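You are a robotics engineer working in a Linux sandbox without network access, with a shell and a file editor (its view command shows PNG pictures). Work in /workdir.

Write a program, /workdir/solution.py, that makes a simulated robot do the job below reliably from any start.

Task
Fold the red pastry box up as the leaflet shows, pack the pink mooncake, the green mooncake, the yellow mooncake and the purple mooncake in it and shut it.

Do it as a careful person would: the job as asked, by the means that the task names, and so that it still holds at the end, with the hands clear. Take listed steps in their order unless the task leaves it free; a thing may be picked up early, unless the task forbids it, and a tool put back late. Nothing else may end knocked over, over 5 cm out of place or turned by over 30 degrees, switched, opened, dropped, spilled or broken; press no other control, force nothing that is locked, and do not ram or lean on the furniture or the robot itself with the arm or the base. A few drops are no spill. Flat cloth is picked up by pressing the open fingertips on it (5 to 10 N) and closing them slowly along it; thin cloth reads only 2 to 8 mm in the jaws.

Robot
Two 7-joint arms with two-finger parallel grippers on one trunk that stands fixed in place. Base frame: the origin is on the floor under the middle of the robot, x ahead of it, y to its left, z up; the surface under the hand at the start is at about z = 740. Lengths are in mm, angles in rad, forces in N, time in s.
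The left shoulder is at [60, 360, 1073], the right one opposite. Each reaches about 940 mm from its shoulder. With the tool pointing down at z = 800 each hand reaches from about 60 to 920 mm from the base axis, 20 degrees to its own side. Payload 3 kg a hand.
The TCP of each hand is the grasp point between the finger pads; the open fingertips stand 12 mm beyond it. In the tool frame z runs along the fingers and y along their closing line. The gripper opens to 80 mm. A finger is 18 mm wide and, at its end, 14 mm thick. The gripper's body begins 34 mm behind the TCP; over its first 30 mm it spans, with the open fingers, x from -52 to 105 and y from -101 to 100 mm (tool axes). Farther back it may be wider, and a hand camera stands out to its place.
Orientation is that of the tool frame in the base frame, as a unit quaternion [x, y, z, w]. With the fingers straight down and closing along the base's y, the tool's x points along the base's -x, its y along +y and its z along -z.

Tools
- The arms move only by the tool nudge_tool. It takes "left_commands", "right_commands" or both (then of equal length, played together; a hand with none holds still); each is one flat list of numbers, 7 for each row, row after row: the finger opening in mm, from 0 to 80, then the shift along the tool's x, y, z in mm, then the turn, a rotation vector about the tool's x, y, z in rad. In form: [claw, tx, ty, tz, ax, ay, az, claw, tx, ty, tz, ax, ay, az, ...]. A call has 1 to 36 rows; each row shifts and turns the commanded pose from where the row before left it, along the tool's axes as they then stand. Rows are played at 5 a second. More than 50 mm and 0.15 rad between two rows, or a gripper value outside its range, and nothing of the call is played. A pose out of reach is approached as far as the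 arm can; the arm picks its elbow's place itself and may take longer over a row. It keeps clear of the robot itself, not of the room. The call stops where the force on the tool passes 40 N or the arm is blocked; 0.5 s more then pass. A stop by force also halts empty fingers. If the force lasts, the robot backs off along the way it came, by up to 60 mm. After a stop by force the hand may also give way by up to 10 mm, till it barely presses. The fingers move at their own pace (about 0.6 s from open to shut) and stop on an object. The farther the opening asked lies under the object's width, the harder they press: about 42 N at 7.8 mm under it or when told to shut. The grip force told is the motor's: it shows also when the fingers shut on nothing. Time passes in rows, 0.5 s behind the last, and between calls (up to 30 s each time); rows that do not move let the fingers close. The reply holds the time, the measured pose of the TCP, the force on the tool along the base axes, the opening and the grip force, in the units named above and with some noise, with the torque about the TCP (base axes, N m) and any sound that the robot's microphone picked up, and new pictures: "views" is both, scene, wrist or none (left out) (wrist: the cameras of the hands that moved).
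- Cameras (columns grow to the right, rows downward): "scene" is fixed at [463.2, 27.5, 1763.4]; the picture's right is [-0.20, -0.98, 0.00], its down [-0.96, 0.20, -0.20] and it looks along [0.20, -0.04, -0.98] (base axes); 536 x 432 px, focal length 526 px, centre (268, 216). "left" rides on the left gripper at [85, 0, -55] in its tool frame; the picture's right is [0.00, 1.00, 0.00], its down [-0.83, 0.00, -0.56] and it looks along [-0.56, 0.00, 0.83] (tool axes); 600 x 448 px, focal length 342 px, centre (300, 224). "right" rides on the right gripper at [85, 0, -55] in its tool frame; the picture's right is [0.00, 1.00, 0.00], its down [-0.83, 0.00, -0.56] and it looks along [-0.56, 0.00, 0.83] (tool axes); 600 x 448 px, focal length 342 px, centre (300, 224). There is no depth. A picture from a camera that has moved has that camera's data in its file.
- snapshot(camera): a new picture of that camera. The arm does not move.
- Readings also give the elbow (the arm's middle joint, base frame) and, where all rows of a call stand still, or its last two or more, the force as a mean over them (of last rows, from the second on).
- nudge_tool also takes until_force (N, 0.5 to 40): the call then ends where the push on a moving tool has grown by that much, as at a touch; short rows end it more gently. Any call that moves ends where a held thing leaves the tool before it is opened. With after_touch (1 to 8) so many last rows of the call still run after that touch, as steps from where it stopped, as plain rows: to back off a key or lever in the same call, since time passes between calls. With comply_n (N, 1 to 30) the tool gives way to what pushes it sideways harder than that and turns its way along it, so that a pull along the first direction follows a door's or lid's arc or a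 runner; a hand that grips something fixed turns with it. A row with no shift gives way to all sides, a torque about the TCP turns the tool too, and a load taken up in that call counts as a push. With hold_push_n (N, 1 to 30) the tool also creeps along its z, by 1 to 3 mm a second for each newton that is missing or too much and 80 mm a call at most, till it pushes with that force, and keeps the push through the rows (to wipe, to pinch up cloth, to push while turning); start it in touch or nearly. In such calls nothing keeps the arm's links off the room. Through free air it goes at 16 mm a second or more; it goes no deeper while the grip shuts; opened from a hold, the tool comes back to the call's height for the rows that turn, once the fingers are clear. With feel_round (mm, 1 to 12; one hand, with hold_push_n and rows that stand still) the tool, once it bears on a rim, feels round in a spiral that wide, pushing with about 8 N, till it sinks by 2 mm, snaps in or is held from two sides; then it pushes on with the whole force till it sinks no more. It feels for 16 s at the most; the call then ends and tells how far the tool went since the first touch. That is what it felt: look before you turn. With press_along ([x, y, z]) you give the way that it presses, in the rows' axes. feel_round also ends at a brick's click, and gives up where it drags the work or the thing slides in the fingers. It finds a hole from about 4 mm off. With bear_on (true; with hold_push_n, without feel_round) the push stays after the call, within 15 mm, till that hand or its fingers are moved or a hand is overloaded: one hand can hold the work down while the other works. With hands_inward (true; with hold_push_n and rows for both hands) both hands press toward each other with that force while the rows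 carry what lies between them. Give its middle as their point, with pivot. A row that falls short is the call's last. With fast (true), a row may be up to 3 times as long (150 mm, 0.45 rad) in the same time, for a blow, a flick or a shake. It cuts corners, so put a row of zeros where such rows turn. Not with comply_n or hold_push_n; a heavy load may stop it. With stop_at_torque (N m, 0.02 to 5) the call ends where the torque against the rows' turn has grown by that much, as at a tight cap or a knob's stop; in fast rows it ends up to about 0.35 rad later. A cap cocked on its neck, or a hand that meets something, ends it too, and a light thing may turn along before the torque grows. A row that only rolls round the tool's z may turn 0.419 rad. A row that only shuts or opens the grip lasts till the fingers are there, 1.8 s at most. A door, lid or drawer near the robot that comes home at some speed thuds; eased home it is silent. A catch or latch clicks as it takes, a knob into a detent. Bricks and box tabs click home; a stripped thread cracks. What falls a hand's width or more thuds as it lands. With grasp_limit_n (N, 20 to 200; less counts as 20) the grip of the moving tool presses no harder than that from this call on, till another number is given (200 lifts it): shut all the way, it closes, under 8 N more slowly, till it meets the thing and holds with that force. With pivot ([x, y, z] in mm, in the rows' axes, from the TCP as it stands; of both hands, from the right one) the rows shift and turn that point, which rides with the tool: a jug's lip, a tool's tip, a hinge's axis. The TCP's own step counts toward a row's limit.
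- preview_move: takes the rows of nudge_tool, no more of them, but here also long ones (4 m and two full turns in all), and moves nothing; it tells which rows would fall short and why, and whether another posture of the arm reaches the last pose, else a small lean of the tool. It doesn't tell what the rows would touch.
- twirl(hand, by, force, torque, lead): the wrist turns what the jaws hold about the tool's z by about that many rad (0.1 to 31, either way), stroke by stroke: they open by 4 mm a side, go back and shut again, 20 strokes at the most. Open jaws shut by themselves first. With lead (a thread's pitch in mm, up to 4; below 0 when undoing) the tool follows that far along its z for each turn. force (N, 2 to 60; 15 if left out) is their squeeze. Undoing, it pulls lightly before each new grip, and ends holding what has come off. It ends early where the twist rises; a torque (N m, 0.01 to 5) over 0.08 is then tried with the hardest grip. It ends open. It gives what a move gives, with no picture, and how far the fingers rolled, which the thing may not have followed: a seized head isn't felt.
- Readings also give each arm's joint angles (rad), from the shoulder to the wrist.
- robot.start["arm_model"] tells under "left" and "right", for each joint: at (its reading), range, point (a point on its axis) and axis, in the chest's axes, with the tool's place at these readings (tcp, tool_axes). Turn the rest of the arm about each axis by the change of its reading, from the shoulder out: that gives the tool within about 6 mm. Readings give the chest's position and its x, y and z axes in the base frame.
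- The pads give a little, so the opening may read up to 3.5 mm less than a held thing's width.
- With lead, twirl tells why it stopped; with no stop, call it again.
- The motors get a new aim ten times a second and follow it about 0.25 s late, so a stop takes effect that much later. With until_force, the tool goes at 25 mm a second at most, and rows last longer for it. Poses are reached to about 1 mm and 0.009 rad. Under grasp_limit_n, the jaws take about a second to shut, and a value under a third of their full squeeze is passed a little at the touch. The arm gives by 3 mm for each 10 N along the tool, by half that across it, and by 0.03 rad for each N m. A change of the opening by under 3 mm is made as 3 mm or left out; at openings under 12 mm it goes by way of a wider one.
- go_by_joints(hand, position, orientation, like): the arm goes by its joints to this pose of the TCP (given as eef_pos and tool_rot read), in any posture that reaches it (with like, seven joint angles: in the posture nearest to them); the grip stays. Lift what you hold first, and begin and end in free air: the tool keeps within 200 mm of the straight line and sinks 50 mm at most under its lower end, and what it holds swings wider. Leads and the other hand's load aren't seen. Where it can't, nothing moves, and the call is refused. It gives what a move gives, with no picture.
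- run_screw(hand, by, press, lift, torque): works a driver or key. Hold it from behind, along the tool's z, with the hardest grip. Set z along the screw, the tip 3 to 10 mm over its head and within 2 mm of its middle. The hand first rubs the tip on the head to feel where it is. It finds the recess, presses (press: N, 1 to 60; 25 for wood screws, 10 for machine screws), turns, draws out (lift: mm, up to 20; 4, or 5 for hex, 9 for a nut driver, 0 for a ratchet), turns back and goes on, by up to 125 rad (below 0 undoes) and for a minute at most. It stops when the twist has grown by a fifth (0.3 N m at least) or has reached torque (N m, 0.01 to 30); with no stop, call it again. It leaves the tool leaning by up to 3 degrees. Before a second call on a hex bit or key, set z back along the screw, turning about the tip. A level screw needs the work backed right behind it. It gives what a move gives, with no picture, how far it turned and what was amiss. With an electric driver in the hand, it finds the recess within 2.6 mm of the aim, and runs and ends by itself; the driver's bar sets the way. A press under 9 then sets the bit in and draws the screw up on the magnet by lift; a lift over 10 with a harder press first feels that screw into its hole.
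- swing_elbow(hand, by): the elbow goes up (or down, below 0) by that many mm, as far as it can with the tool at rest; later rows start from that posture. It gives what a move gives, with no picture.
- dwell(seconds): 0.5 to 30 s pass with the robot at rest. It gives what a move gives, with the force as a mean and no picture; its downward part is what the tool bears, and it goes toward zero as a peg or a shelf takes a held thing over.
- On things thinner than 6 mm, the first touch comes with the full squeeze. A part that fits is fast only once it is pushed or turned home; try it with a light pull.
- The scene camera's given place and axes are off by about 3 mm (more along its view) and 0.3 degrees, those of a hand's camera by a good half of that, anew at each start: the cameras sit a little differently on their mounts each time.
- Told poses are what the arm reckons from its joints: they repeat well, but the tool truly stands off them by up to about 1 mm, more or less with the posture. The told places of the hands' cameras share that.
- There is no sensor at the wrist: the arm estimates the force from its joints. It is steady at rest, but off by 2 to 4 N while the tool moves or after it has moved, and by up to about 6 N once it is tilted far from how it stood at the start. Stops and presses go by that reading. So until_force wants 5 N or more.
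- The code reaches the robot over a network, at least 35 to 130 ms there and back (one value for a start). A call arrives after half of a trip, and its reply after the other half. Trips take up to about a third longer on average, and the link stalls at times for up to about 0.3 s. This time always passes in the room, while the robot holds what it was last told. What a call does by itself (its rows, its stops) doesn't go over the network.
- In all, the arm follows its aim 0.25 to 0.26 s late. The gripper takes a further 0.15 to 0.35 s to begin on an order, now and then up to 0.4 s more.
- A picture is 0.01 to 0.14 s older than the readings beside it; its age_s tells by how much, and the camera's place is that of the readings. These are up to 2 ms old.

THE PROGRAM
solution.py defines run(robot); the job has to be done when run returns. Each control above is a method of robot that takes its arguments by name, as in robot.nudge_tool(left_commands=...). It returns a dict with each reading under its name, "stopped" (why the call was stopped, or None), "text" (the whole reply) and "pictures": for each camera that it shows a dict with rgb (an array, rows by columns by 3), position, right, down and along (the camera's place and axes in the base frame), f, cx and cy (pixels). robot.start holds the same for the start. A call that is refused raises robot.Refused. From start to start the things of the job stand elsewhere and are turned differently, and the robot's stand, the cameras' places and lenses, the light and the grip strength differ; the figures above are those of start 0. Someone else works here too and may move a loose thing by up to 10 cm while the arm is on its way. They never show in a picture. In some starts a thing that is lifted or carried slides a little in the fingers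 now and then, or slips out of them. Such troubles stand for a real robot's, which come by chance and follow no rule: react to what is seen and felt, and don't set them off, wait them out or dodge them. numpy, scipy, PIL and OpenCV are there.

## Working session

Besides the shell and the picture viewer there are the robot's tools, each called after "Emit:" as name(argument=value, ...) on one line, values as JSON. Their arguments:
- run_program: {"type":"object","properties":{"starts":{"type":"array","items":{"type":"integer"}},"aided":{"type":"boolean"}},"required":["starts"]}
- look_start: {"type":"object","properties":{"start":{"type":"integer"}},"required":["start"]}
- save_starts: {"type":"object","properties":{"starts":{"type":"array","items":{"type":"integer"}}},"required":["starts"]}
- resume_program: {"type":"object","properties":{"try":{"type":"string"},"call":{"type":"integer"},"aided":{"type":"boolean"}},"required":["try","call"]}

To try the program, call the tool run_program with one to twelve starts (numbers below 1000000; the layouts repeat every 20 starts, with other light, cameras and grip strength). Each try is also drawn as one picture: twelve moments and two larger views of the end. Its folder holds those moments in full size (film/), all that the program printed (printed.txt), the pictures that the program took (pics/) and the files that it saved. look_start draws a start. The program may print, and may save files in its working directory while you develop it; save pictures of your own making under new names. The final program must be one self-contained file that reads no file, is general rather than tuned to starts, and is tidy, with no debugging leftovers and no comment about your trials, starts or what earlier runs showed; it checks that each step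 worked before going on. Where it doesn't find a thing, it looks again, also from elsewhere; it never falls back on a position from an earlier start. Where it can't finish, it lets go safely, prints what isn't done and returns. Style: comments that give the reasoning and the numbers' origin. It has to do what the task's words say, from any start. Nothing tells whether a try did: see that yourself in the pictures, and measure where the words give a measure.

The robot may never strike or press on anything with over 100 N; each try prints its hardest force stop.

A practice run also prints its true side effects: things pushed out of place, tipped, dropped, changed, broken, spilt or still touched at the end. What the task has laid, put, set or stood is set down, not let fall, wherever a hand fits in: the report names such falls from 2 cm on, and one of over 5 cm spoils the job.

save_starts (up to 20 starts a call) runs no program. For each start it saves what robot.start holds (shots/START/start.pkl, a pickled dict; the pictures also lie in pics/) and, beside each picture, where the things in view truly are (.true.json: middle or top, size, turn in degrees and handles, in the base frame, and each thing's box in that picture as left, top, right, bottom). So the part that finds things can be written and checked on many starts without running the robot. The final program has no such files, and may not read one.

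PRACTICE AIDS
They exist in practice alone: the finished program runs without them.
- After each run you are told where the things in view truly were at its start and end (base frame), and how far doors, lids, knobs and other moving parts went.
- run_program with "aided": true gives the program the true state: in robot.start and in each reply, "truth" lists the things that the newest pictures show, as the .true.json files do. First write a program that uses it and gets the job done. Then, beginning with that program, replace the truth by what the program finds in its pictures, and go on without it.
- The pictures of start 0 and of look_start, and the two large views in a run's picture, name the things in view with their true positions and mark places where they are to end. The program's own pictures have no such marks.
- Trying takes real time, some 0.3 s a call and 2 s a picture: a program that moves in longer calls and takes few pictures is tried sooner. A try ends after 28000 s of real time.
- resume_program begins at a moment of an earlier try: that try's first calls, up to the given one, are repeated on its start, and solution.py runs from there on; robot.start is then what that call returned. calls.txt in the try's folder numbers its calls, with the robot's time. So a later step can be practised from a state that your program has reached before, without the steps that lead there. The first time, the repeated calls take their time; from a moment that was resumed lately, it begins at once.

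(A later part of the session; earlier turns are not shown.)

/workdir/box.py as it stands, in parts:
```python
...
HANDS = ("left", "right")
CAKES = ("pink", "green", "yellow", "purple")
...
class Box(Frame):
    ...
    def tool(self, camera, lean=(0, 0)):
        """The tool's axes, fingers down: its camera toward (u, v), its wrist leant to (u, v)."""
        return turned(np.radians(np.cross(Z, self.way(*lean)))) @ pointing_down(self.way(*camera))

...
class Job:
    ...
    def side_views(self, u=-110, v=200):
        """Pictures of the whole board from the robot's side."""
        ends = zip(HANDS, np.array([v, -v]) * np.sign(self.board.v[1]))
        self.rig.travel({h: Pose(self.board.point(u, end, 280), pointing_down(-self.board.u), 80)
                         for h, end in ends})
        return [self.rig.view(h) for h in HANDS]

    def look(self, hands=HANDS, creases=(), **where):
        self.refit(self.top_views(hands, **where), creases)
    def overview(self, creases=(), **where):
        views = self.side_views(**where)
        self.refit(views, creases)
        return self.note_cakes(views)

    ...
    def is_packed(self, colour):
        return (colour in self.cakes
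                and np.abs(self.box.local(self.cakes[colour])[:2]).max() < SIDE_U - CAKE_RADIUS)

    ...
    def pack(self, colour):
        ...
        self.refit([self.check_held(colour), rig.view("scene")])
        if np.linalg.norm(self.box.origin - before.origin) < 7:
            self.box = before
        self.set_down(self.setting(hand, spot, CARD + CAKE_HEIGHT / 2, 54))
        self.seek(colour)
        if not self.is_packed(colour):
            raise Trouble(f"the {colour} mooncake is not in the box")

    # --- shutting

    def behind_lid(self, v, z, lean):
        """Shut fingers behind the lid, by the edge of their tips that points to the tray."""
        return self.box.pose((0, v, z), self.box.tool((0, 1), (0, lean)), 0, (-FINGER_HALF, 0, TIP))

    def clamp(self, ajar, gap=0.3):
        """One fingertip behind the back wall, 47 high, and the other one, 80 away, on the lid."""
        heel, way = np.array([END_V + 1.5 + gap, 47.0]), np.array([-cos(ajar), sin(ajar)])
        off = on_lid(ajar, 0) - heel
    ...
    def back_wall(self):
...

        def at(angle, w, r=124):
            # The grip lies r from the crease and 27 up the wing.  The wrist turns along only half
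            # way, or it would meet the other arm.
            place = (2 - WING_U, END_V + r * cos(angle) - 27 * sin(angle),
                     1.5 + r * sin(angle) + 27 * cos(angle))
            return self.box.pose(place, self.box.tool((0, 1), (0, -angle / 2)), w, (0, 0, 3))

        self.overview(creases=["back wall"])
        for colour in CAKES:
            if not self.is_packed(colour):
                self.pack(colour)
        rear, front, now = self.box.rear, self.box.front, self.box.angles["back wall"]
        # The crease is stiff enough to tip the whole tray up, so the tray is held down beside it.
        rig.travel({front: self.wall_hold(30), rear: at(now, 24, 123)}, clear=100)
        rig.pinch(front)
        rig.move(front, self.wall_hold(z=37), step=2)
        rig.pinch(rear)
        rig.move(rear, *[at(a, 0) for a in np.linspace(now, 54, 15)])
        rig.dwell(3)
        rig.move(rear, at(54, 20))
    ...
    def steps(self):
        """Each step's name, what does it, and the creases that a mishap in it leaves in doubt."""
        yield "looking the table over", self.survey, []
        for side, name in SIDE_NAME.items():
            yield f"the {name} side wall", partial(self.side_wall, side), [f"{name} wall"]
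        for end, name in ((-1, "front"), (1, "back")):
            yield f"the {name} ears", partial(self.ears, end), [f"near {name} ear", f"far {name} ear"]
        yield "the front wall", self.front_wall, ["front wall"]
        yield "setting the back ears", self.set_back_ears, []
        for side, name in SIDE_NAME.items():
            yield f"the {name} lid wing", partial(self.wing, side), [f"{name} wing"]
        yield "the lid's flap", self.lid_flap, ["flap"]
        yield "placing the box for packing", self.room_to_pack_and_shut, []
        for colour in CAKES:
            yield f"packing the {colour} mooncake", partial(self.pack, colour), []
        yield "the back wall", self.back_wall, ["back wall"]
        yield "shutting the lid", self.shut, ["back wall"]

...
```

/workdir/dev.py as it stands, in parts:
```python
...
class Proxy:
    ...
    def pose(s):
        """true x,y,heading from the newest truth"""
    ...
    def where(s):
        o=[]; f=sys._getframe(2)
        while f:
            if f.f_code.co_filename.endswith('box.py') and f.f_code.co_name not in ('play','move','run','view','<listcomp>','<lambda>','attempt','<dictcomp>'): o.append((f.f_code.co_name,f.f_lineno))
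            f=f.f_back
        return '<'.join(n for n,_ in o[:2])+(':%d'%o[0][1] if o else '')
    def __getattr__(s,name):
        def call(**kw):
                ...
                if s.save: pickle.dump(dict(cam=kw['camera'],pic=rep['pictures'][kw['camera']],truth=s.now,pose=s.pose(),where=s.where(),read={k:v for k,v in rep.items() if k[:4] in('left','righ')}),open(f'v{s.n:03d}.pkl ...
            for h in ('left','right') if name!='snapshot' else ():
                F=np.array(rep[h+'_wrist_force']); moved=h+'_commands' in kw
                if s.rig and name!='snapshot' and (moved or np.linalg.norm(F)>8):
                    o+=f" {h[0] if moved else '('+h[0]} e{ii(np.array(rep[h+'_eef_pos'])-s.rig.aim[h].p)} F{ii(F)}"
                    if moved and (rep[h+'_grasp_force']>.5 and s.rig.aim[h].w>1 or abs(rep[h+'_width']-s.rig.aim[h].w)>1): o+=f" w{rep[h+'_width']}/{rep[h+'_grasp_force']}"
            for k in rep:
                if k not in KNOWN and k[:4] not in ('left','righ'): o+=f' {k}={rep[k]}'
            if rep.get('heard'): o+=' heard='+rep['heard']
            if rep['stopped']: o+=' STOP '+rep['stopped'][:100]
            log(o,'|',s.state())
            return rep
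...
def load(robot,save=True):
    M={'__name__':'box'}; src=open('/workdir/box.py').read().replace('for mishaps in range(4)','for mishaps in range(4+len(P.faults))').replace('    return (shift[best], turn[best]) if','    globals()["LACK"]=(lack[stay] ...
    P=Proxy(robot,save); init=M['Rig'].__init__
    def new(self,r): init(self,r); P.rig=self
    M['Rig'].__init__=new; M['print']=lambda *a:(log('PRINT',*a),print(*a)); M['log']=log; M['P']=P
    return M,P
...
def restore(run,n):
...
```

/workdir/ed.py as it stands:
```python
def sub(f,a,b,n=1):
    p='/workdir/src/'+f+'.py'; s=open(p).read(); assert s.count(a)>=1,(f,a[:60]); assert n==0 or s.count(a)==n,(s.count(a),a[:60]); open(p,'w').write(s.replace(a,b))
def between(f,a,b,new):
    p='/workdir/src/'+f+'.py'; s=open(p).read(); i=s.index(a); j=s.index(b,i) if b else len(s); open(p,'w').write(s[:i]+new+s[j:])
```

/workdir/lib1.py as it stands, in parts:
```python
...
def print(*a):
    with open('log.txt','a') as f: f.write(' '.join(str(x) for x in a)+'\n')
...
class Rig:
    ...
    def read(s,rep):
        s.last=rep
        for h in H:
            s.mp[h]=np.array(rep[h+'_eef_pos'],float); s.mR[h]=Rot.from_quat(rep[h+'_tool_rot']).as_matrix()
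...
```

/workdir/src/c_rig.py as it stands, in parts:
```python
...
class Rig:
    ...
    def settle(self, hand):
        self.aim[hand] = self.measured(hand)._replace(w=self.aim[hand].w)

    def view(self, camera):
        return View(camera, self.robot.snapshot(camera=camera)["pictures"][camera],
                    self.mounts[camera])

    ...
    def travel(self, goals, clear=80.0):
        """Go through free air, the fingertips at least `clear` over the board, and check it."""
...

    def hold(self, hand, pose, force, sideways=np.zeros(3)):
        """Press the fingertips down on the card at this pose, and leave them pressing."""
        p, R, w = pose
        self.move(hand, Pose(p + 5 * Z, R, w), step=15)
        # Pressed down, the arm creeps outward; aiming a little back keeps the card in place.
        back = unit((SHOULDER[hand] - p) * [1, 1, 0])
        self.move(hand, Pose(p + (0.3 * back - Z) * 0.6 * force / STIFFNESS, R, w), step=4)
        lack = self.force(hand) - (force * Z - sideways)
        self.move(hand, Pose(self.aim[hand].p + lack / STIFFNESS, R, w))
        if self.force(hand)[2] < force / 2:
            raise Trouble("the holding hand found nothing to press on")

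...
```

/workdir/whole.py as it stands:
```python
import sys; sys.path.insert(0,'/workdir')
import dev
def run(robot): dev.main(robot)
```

```bash
cd /workdir && W=200 ./st 097_start141 8 22 | sed 's/\(pi\|gr\|ye\|pu\)=[^ ]*//g'; echo; F=33 W=170 ./st 097_start141 1 22 | sed 's/\(pi\|gr\|ye\|pu\)=[^ ]*//g'
```

```text
/workdir/runs/097_start141
STEP 8 the far lid wing call 401
402 travel<side_views:655 t775 l e0,0,0 F0,-1,0 r e0,-1,0 F1,0,0 | 
FIT moved 1.8 err 1.5,0.8,0.0 
PLAN -8,-20,8deg lack 26.622216121708185 [8]
405 travel<make_room:655 t781 l e-1,2,1 F0,-1,0 r e1,-1,0 F0,2,0 | 
406 pinch<make_room:678 t784 l e0,1,0 F-1,-1,0 w2.9/21.3 | 
407 make_room<side_panel:966 t787 l e0,1,0 F-2,0,-2 w2.9/21.2 | box=596,204,751,176,t0
408 make_room<side_panel:968 t788 l e0,1,0 F-1,0,-1 | 
409 release<make_room:702 t789 l e0,1,0 F-1,0,-1 | 
410 release<make_room:703 t790 l e0,1,0 F1,0,-1 | 
411 travel<side_views:655 t794 l e-1,0,0 F-1,-1,-1 r e0,-1,1 F-3,0,1 | 
FIT moved 0.5 err 1.3,0.7,0.1 
PLAN None lack 0.0 []
414 travel<pin:655 t800 l e0,0,0 F0,1,-1 r e0,-1,0 F0,2,-2 | 
415 hold<pin:665 t801 r e0,0,0 F-1,1,1 | 
416 hold<pin:668 t802 r e2,0,10 F-3,2,24 | 
417 hold<pin:670 t803 r e4,-1,12 F2,1,27 | 
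FIT moved 1.5 err -0.0,0.3,0.5 
419 travel<feel_edge:655 t807 l e-1,3,61 F0,0,-1 (r e4,-1,12 F1,1,28 | 
PRINT the far lid wing: the left hand did not get where it was sent
420 withdraw<let_go:694 t808 l e0,0,-1 F0,0,-1 (r e4,-1,12 F1,1,27 | 
421 withdraw<let_go:696 t810 l e0,1,0 F1,1,-1 (r e4,-1,12 F1,1,27 | 

/workdir/runs/097_start141
45 hold<pin:670 t76 r e4,-1,13 F-1,-1,25 | 
FIT moved 0.3 err 0.2,0.1,0.1 
47 travel<feel_edge:655 t79 l e0,2,-1 F-1,1,-2 (r e4,-1,13 F-1,-1,25 | 
48 feel_edge<prise:1000 t80 l e0,1,0 F0,2,-2 (r e4,-1,13 F-1,-1,25 | 
49 feel_edge<prise:1004 t82 l e0,0,2 F-1,2,3 (r e4,-1,13 F-1,-1,25 | 
50 feel_edge<prise:1010 t83 l e0,0,0 F-1,1,-2 (r e4,-1,13 F-1,-1,25 | 
51 feel_edge<prise:1015 t85 l e-3,1,-1 F-8,3,1 (r e4,-1,13 F0,-1,25 | 
52 feel_edge<prise:1015 t86 l e-4,1,-1 F-11,2,2 (r e5,-1,13 F0,-1,24 | 
53 prise<side_panel:1025 t90 l e-1,1,-1 F-7,1,-2 (r e6,-1,13 F4,-2,23 | rS=47 box=616,190,752,177,t1
54 side_panel<side_wall:1071 t91 l e1,0,0 F0,1,-2 (r e6,-1,13 F4,-2,24 | rS=20
55 crease<side_panel:1035 t93 l e1,1,0 F-1,1,-4 (r e6,-1,13 F4,-2,23 | rS=28
57 crease<side_panel:1037 t97 l e-12,0,24 F-2,-1,2 STOP INJECTED | rS=127 box=616,191,750,177,t0
PRINT the near side wall: INJECTED
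58 withdraw<let_go:694 t98 r e0,-1,0 F0,-1,1 | 
59 withdraw<let_go:696 t100 r e-1,-1,0 F-2,-1,-2 | 
60 withdraw<let_go:697 t102 r e0,-1,0 F-1,0,-1 | 
61 withdraw<let_go:694 t103 l e0,1,-1 F-1,-1,2 | box=618,191,750,177,t0
62 withdraw<let_go:696 t105 l e0,2,-3 F0,0,-1 | rS=73 box=649,191,750,178,t0
63 withdraw<let_go:697 t106 l e-1,1,-2 F1,2,-1 | 
64 travel<side_views:655 t110 l e1,2,0 F-1,0,-1 r e-2,0,0 F1,-2,-2 | 
67 travel<top_views:655 t115 l e0,1,-1 F-1,-1,0 r e1,-2,0 F-1,1,1 | 
FIT moved 38.6 err 1.0,0.2,-0.0 near wall 72(73)
```

```bash
cd /workdir && cat > solution.py <<'EOF'
import sys; sys.path.insert(0,'/workdir'); import dev, numpy as np
def run(robot):
    M,P=dev.load(robot); job=M['Job'](P); dev.restore('097_start141',418)(M,P,job); rig=job.rig; b=job.box
    print(b.place)
    for k in ('left_joint angles','right_joint angles','left_elbow','right_elbow','right_eef_pos'): print(k,robot.start[k])
    R=b.tool((0,-1),(-6,0)); goal=b.pose((72+43+6,193,6),R,0,M['outer_edge'](b,R,0,(-1,0)))
    try: rig.travel({'left':goal})
    except M['Trouble'] as t: print(t)
    print(rig.reply['text'][:900])
    a=rig.aim['left']; print(robot.preview_move(left_commands=[0.,*map(float,a.R.T@(goal.p-a.p)),*map(float,M['turn_between'](a.R,goal.R))])['text'][:700])
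    rig.view('scene')
EOF
```

```text
(no output)
```

Emit:
resume_program(try="097_start141", call=418)

```text
start 141: the program ran to its end; ended at 807 s after 3 calls; force stops 0; side effects: pastry box flap is still touched; picture: runs/098_start141/film.png
truly, at the start (base frame, mm): red pastry box middle [600.0, 194.0, 750.0], turned 180.0 degrees; pink mooncake middle [524.0, 447.0, 760.0], turned -27.0 degrees; red pastry box inside top [600.0, 192.0, 752.0], turned 180.0 degrees; green mooncake middle [560.0, -279.0, 760.0], turned 144.0 degrees; yellow mooncake middle [780.0, 358.0, 756.0], turned 86.0 degrees; purple mooncake middle [707.0, -256.0, 760.0], turned 60.0 degrees; red pastry box lid flap middle [600.0, -116.0, 750.0], turned to 0.0 degrees (shut 90.0, open 0.0); red pastry box right front ear middle [498.0, 301.0, 750.0], turned to -0.0 degrees (shut 90.0, open 0.0); red pastry box inner wall middle [601.0, 361.0, 750.0], turned to 0.0 degrees (shut 90.0, open 0.0); red pastry box wall top middle [601.0, 332.0, 750.0], turned to -0.0 degrees (shut 90.0, open 0.0); red pastry box front wall middle [601.0, 302.0, 750.0], turned to -0.0 degrees (shut 90.0, open 0.0); red pastry box lid middle [600.0, -18.0, 750.0], turned to 0.0 degrees (shut 90.0, open 0.0); red pastry box right lid wing middle [508.0, -21.0, 750.0], turned to 0.0 degrees (shut 90.0, open 0.0); red pastry box right side middle [497.0, 194.0, 750.0], turned to -0.0 degrees (shut 90.0, open 0.0); red pastry box left lid wing middle [693.0, -21.0, 750.0], turned to 0.0 degrees (shut 90.0, open 0.0); red pastry box left front ear middle [704.0, 301.0, 750.0], turned to -0.0 degrees (shut 90.0, open 0.0)
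truly, at the end (base frame, mm): red pastry box middle [596.0, 204.0, 750.0], turned 176.0 degrees; pink mooncake middle [525.0, 447.0, 760.0], turned -27.0 degrees; red pastry box inside top [596.0, 202.0, 752.0], turned 176.0 degrees; yellow mooncake middle [782.0, 358.0, 756.0], turned 85.0 degrees; purple mooncake middle [708.0, -256.0, 760.0], turned 60.0 degrees; red pastry box lid flap middle [572.0, -105.0, 750.0], turned to -0.1 degrees (shut 90.0, open 0.0); red pastry box left lid wing middle [671.0, -17.0, 751.0], turned to 0.2 degrees (shut 90.0, open 0.0); red pastry box lid middle [580.0, -7.0, 750.0], turned to -0.0 degrees (shut 90.0, open 0.0); red pastry box right lid wing middle [511.0, -5.0, 771.0], turned to 100.0 degrees (shut 90.0, open 0.0); red pastry box left back ear middle [636.0, 124.0, 776.0], turned to 93.3 degrees (shut 90.0, open 0.0); maple pastry board middle [601.0, 100.0, 744.0], turned -90.0 degrees; red pastry box back wall middle [587.0, 96.0, 750.0], turned to -0.0 degrees (shut 90.0, open 0.0); red pastry box left side middle [671.0, 198.0, 777.0], turned to 91.4 degrees (shut 90.0, open 0.0); pastry box leaflet middle [920.0, 81.0, 873.0], turned -102.0 degrees; red pastry box right back ear middle [543.0, 132.0, 777.0], turned to 95.4 degrees (shut 90.0, open 0.0); red pastry box right side middle [520.0, 210.0, 777.0], turned to 90.7 degrees (shut 90.0, open 0.0)
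truly, parts that move: red pastry box lid flap turns from 90 (shut) to 0 (open) degrees: 0 at the start, -0.1 to 3.9 on the way, -0.1 at the end; red pastry box right front ear turns from 90 (shut) to 0 (open) degrees: -0 at the start, -69.8 to 136.7 on the way, 89.6 at the end; red pastry box inner wall turns from 90 (shut) to 0 (open) degrees: 0 at the start, 0 to 109.8 on the way, 90 at the end; red pastry box wall top turns from 90 (shut) to 0 (open) degrees: -0 at the start, -0.1 to 97.8 on the way, 89.3 at the end; red pastry box front wall turns from 90 (shut) to 0 (open) degrees: -0 at the start, -0.3 to 90.6 on the way, 89.5 at the end; red pastry box lid turns from 90 (shut) to 0 (open) degrees: 0 at the start, -3 to 13.6 on the way, -0 at the end; red pastry box right lid wing turns from 90 (shut) to 0 (open) degrees: 0 at the start, 0 to 168.9 on the way, 100 at the end; red pastry box right side turns from 90 (shut) to 0 (open) degrees: -0 at the start, -0 to 160.3 on the way, 90.7 at the end
[595.6 204.1 266.2]
left_joint angles [1.834, -0.935, -1.573, 2.189, -1.028, 1.215, -0.862]
right_joint angles [-0.302, 0.749, 0.644, 2.22, -0.03, 0.162, -1.286]
left_elbow [205.9, 583.9, 1260.0]
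right_elbow [325.9, -390.9, 1258.9]
right_eef_pos [573.2, -112.7, 766.4]
the left hand did not get where it was sent
t: 806.9
left_eef_pos: [714.6, 3.9, 792.1]
left_tool_rot: [0.732, 0.68, 0.035, 0.036]
left_wrist_force: [-0.3, 0.7, -1.0]
left_moment: [-0.1, -0.01, 0.16]
left_width: 0.0
left_grasp_force: 26.7
left_joint angles: [2.861, -1.721, -1.585, 1.307, -1.798, 1.463, -0.606]
left_elbow: [383.0, 367.0, 1025.0]
left hand out of reach, approached as far as the arm can: row 16 (row 16: joint 1, 2 at its end (1 is at the shoulder); short by 24.0 mm and 0.0 rad)
right_eef_pos: [572.9, -112.7, 766.4]
right_tool_rot: [-0.663, 0.717, 0.145, 0.159]
right_wrist_force: [1.3, 0.7, 27.6]
right_moment: [-0.21, 0.2, -0.1]
right_width: 80.1
right_grasp_force: 0.0
right_joint angles: [-0.3, 0.749, 0.644, 2.222, -0.03, 0.161, -1.285]
right_elbow: [325.9, -390.9, 1258.9]
left joints allow a turn about the tool's z of: [2.967, -2.618]
chest position: [-0.3, 0.0, 1073.0]
chest axes: [[1.0, 0.0, 0.0005], [0.0, 1.0, -0.
every row is in reach
```

```bash
cd /workdir && python3 - <<'EOF'
import pickle,glob,numpy as np
np.set_printoptions(precision=2,suppress=True,linewidth=200)
S=pickle.load(open(sorted(glob.glob('shots/*/start.pkl'))[0],'rb'))
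print([j['range'] for j in S['arm_model']['left']['joints']] if 'joints' in S['arm_model']['left'] else S['arm_model']['left'].keys())
for r in sorted(glob.glob('runs/092_*'))[:8]+sorted(glob.glob('runs/097_*')):
    o={'left':[],'right':[]}
    for f in sorted(glob.glob(r+'/v*.pkl')):
        d=pickle.load(open(f,'rb'))
        if ('overview' in d['where'] or 'side_views' in d['where']) and d['cam']=='left':
            for h in o:
                q=d['read'].get(h+'_joint angles')
                if q is not None: o[h].append('%.1f'%q[2])
    print(r[-8:],'L',' '.join(o['left'][::2]),'\n         R',' '.join(o['right'][::2]))
EOF
```

```text
dict_keys(['at', 'range', 'point', 'axis', 'slides', 'tcp', 'tool_axes'])
start120 L  
         R 
start123 L  
         R 
start126 L  
         R 
start130 L  
         R 
start132 L  
         R 
start133 L  
         R 
start134 L  
         R 
start137 L  
         R 
start141 L  
         R 
start153 L  
         R 
```

```bash
cd /workdir && python3 - <<'EOF'
import pickle,glob,numpy as np
np.set_printoptions(precision=2,suppress=True,linewidth=200)
S=pickle.load(open(sorted(glob.glob('shots/*/start.pkl'))[0],'rb'))
for k,v in S['arm_model']['left'].items(): print(k,np.array(v).tolist() if k!='slides' else v)
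print(S['arm_model']['right']['range'])
d=pickle.load(open(sorted(glob.glob('runs/097_start141/v*.pkl'))[20],'rb')); print(d['where'],d['read'].keys())
EOF
```

```text
at [0.09983, 0.04538, 0.05969, 2.15409, -0.00332, 0.94213, 0.16092]
range [[-2.86234, 2.86234], [-1.72788, 1.72788], [-2.86234, 2.86234], [0.10472, 3.03687], [-2.86234, 2.86234], [-0.57596, 3.12414], [-3.64774, 2.07694]]
point [[60.0, 360.0, 0.0], [60.0, 360.0, 0.0], [74.3, 358.6, 315.7], [155.6, 345.5, 311.9], [510.1, 288.1, 152.9], [510.1, 288.1, 152.9], [597.0, 273.9, 45.9]]
axis [[0.0, 0.0, -1.0], [0.0996, 0.995, 0.0], [-0.0452, 0.0045, -0.999], [0.1587, 0.9873, -0.0027], [-0.7984, 0.1299, 0.588], [0.1606, 0.987, 0.0], [-0.0002, 0.0, 1.0]]
slides [False, False, False, False, False, False, False]
tcp [597.0, 273.9, -54.1]
tool_axes [[-1.0, 0.0003, -0.0002], [0.0003, 1.0, 0.0], [0.0002, 0.0, -1.0]]
[[-2.86234, 2.86234], [-1.72788, 1.72788], [-2.86234, 2.86234], [0.10472, 3.03687], [-2.86234, 2.86234], [-0.57596, 3.12414], [-3.64774, 2.07694]]
top_views:903 dict_keys([])
```

```bash
cd /workdir && cat > e4.py <<'EOF'
from ed import *
sub('c_rig','''    def hold(self, hand''','''    def untwist(self, hand):
        """In free air, bring the arm back to a posture like the one it started in.

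        Each time the upper arm passes the upright, the first and third joint turn against each
        other a little, until one of them would end at its stop.
        """
        if abs(self.reply[f"{hand}_joint angles"][2]) > 0.8:
            with suppress(self.robot.Refused):
                self.reply = self.robot.go_by_joints(
                    hand=hand, position=list(self.reply[f"{hand}_eef_pos"]),
                    orientation=list(self.reply[f"{hand}_tool_rot"]),
                    like=list(self.robot.start[f"{hand}_joint angles"]))
                self.settle(hand)

    def hold(self, hand''')
sub('e_job','''                         for h, end in ends})
''','''                         for h, end in ends})
        for hand in HANDS:
            self.rig.untwist(hand)
''')
sub('f_pack','''        self.overview(creases=["back wall"])
        for colour in CAKES:
            if not self.is_packed(colour):
                self.pack(colour)
        rear, front, now''','''        rear, front, now''')
sub('f_pack','''    # --- shutting
''','''    def check_packing(self):
        """Every cake's place was noted anew after the last one went in; any stray is packed again."""
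        for colour in CAKES:
            if not self.is_packed(colour):
                self.pack(colour)

    # --- shutting
''')
sub('f_pack','''        yield "the back wall", self''','''        yield "checking the mooncakes", self.check_packing, []
        yield "the back wall", self''')
EOF
python3 e4.py && ./mk && python3 - <<'EOF'
s=open('dev.py').read()
s=s.replace("""            if rep.get('heard'):""","""            if name!='snapshot':
                lo=np.array([-2.862,-1.728,-2.862,.105,-2.862,-.576,-3.648]); hi=np.array([2.862,1.728,2.862,3.037,2.862,3.124,2.077])
                for h in ('left','right'):
                    q=np.array(rep[h+'_joint angles']); m=np.minimum(q-lo,hi-q)
                    with open('joints.txt','a') as f: f.write(f"{s.n} {h} {s.where().split(':')[0]} "+' '.join('%.2f'%x for x in q)+'\\n')
                    if name=='go_by_joints' and h==kw['hand']: o+=f" UNTWIST {h} "+' '.join('%.1f'%x for x in q)
                if 'out of reach' in rep['text'] or 'short by' in rep['text']: o+=' SHORT '+[l for l in rep['text'].split('\\n') if 'out of reach' in l or 'short by' in l][0][:260]
            if rep.get('heard'):""")
open('dev.py','w').write(s)
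EOF
cp whole.py solution.py; grep -n "KNOWN" dev.py | head -3
```

```text
8:KNOWN={'stops so far','stopped','text','t','chest position','chest axes','pictures','truth','heard','taken'}
74:                if k not in KNOWN and k[:4] not in ('left','righ'): o+=f' {k}={rep[k]}'
```

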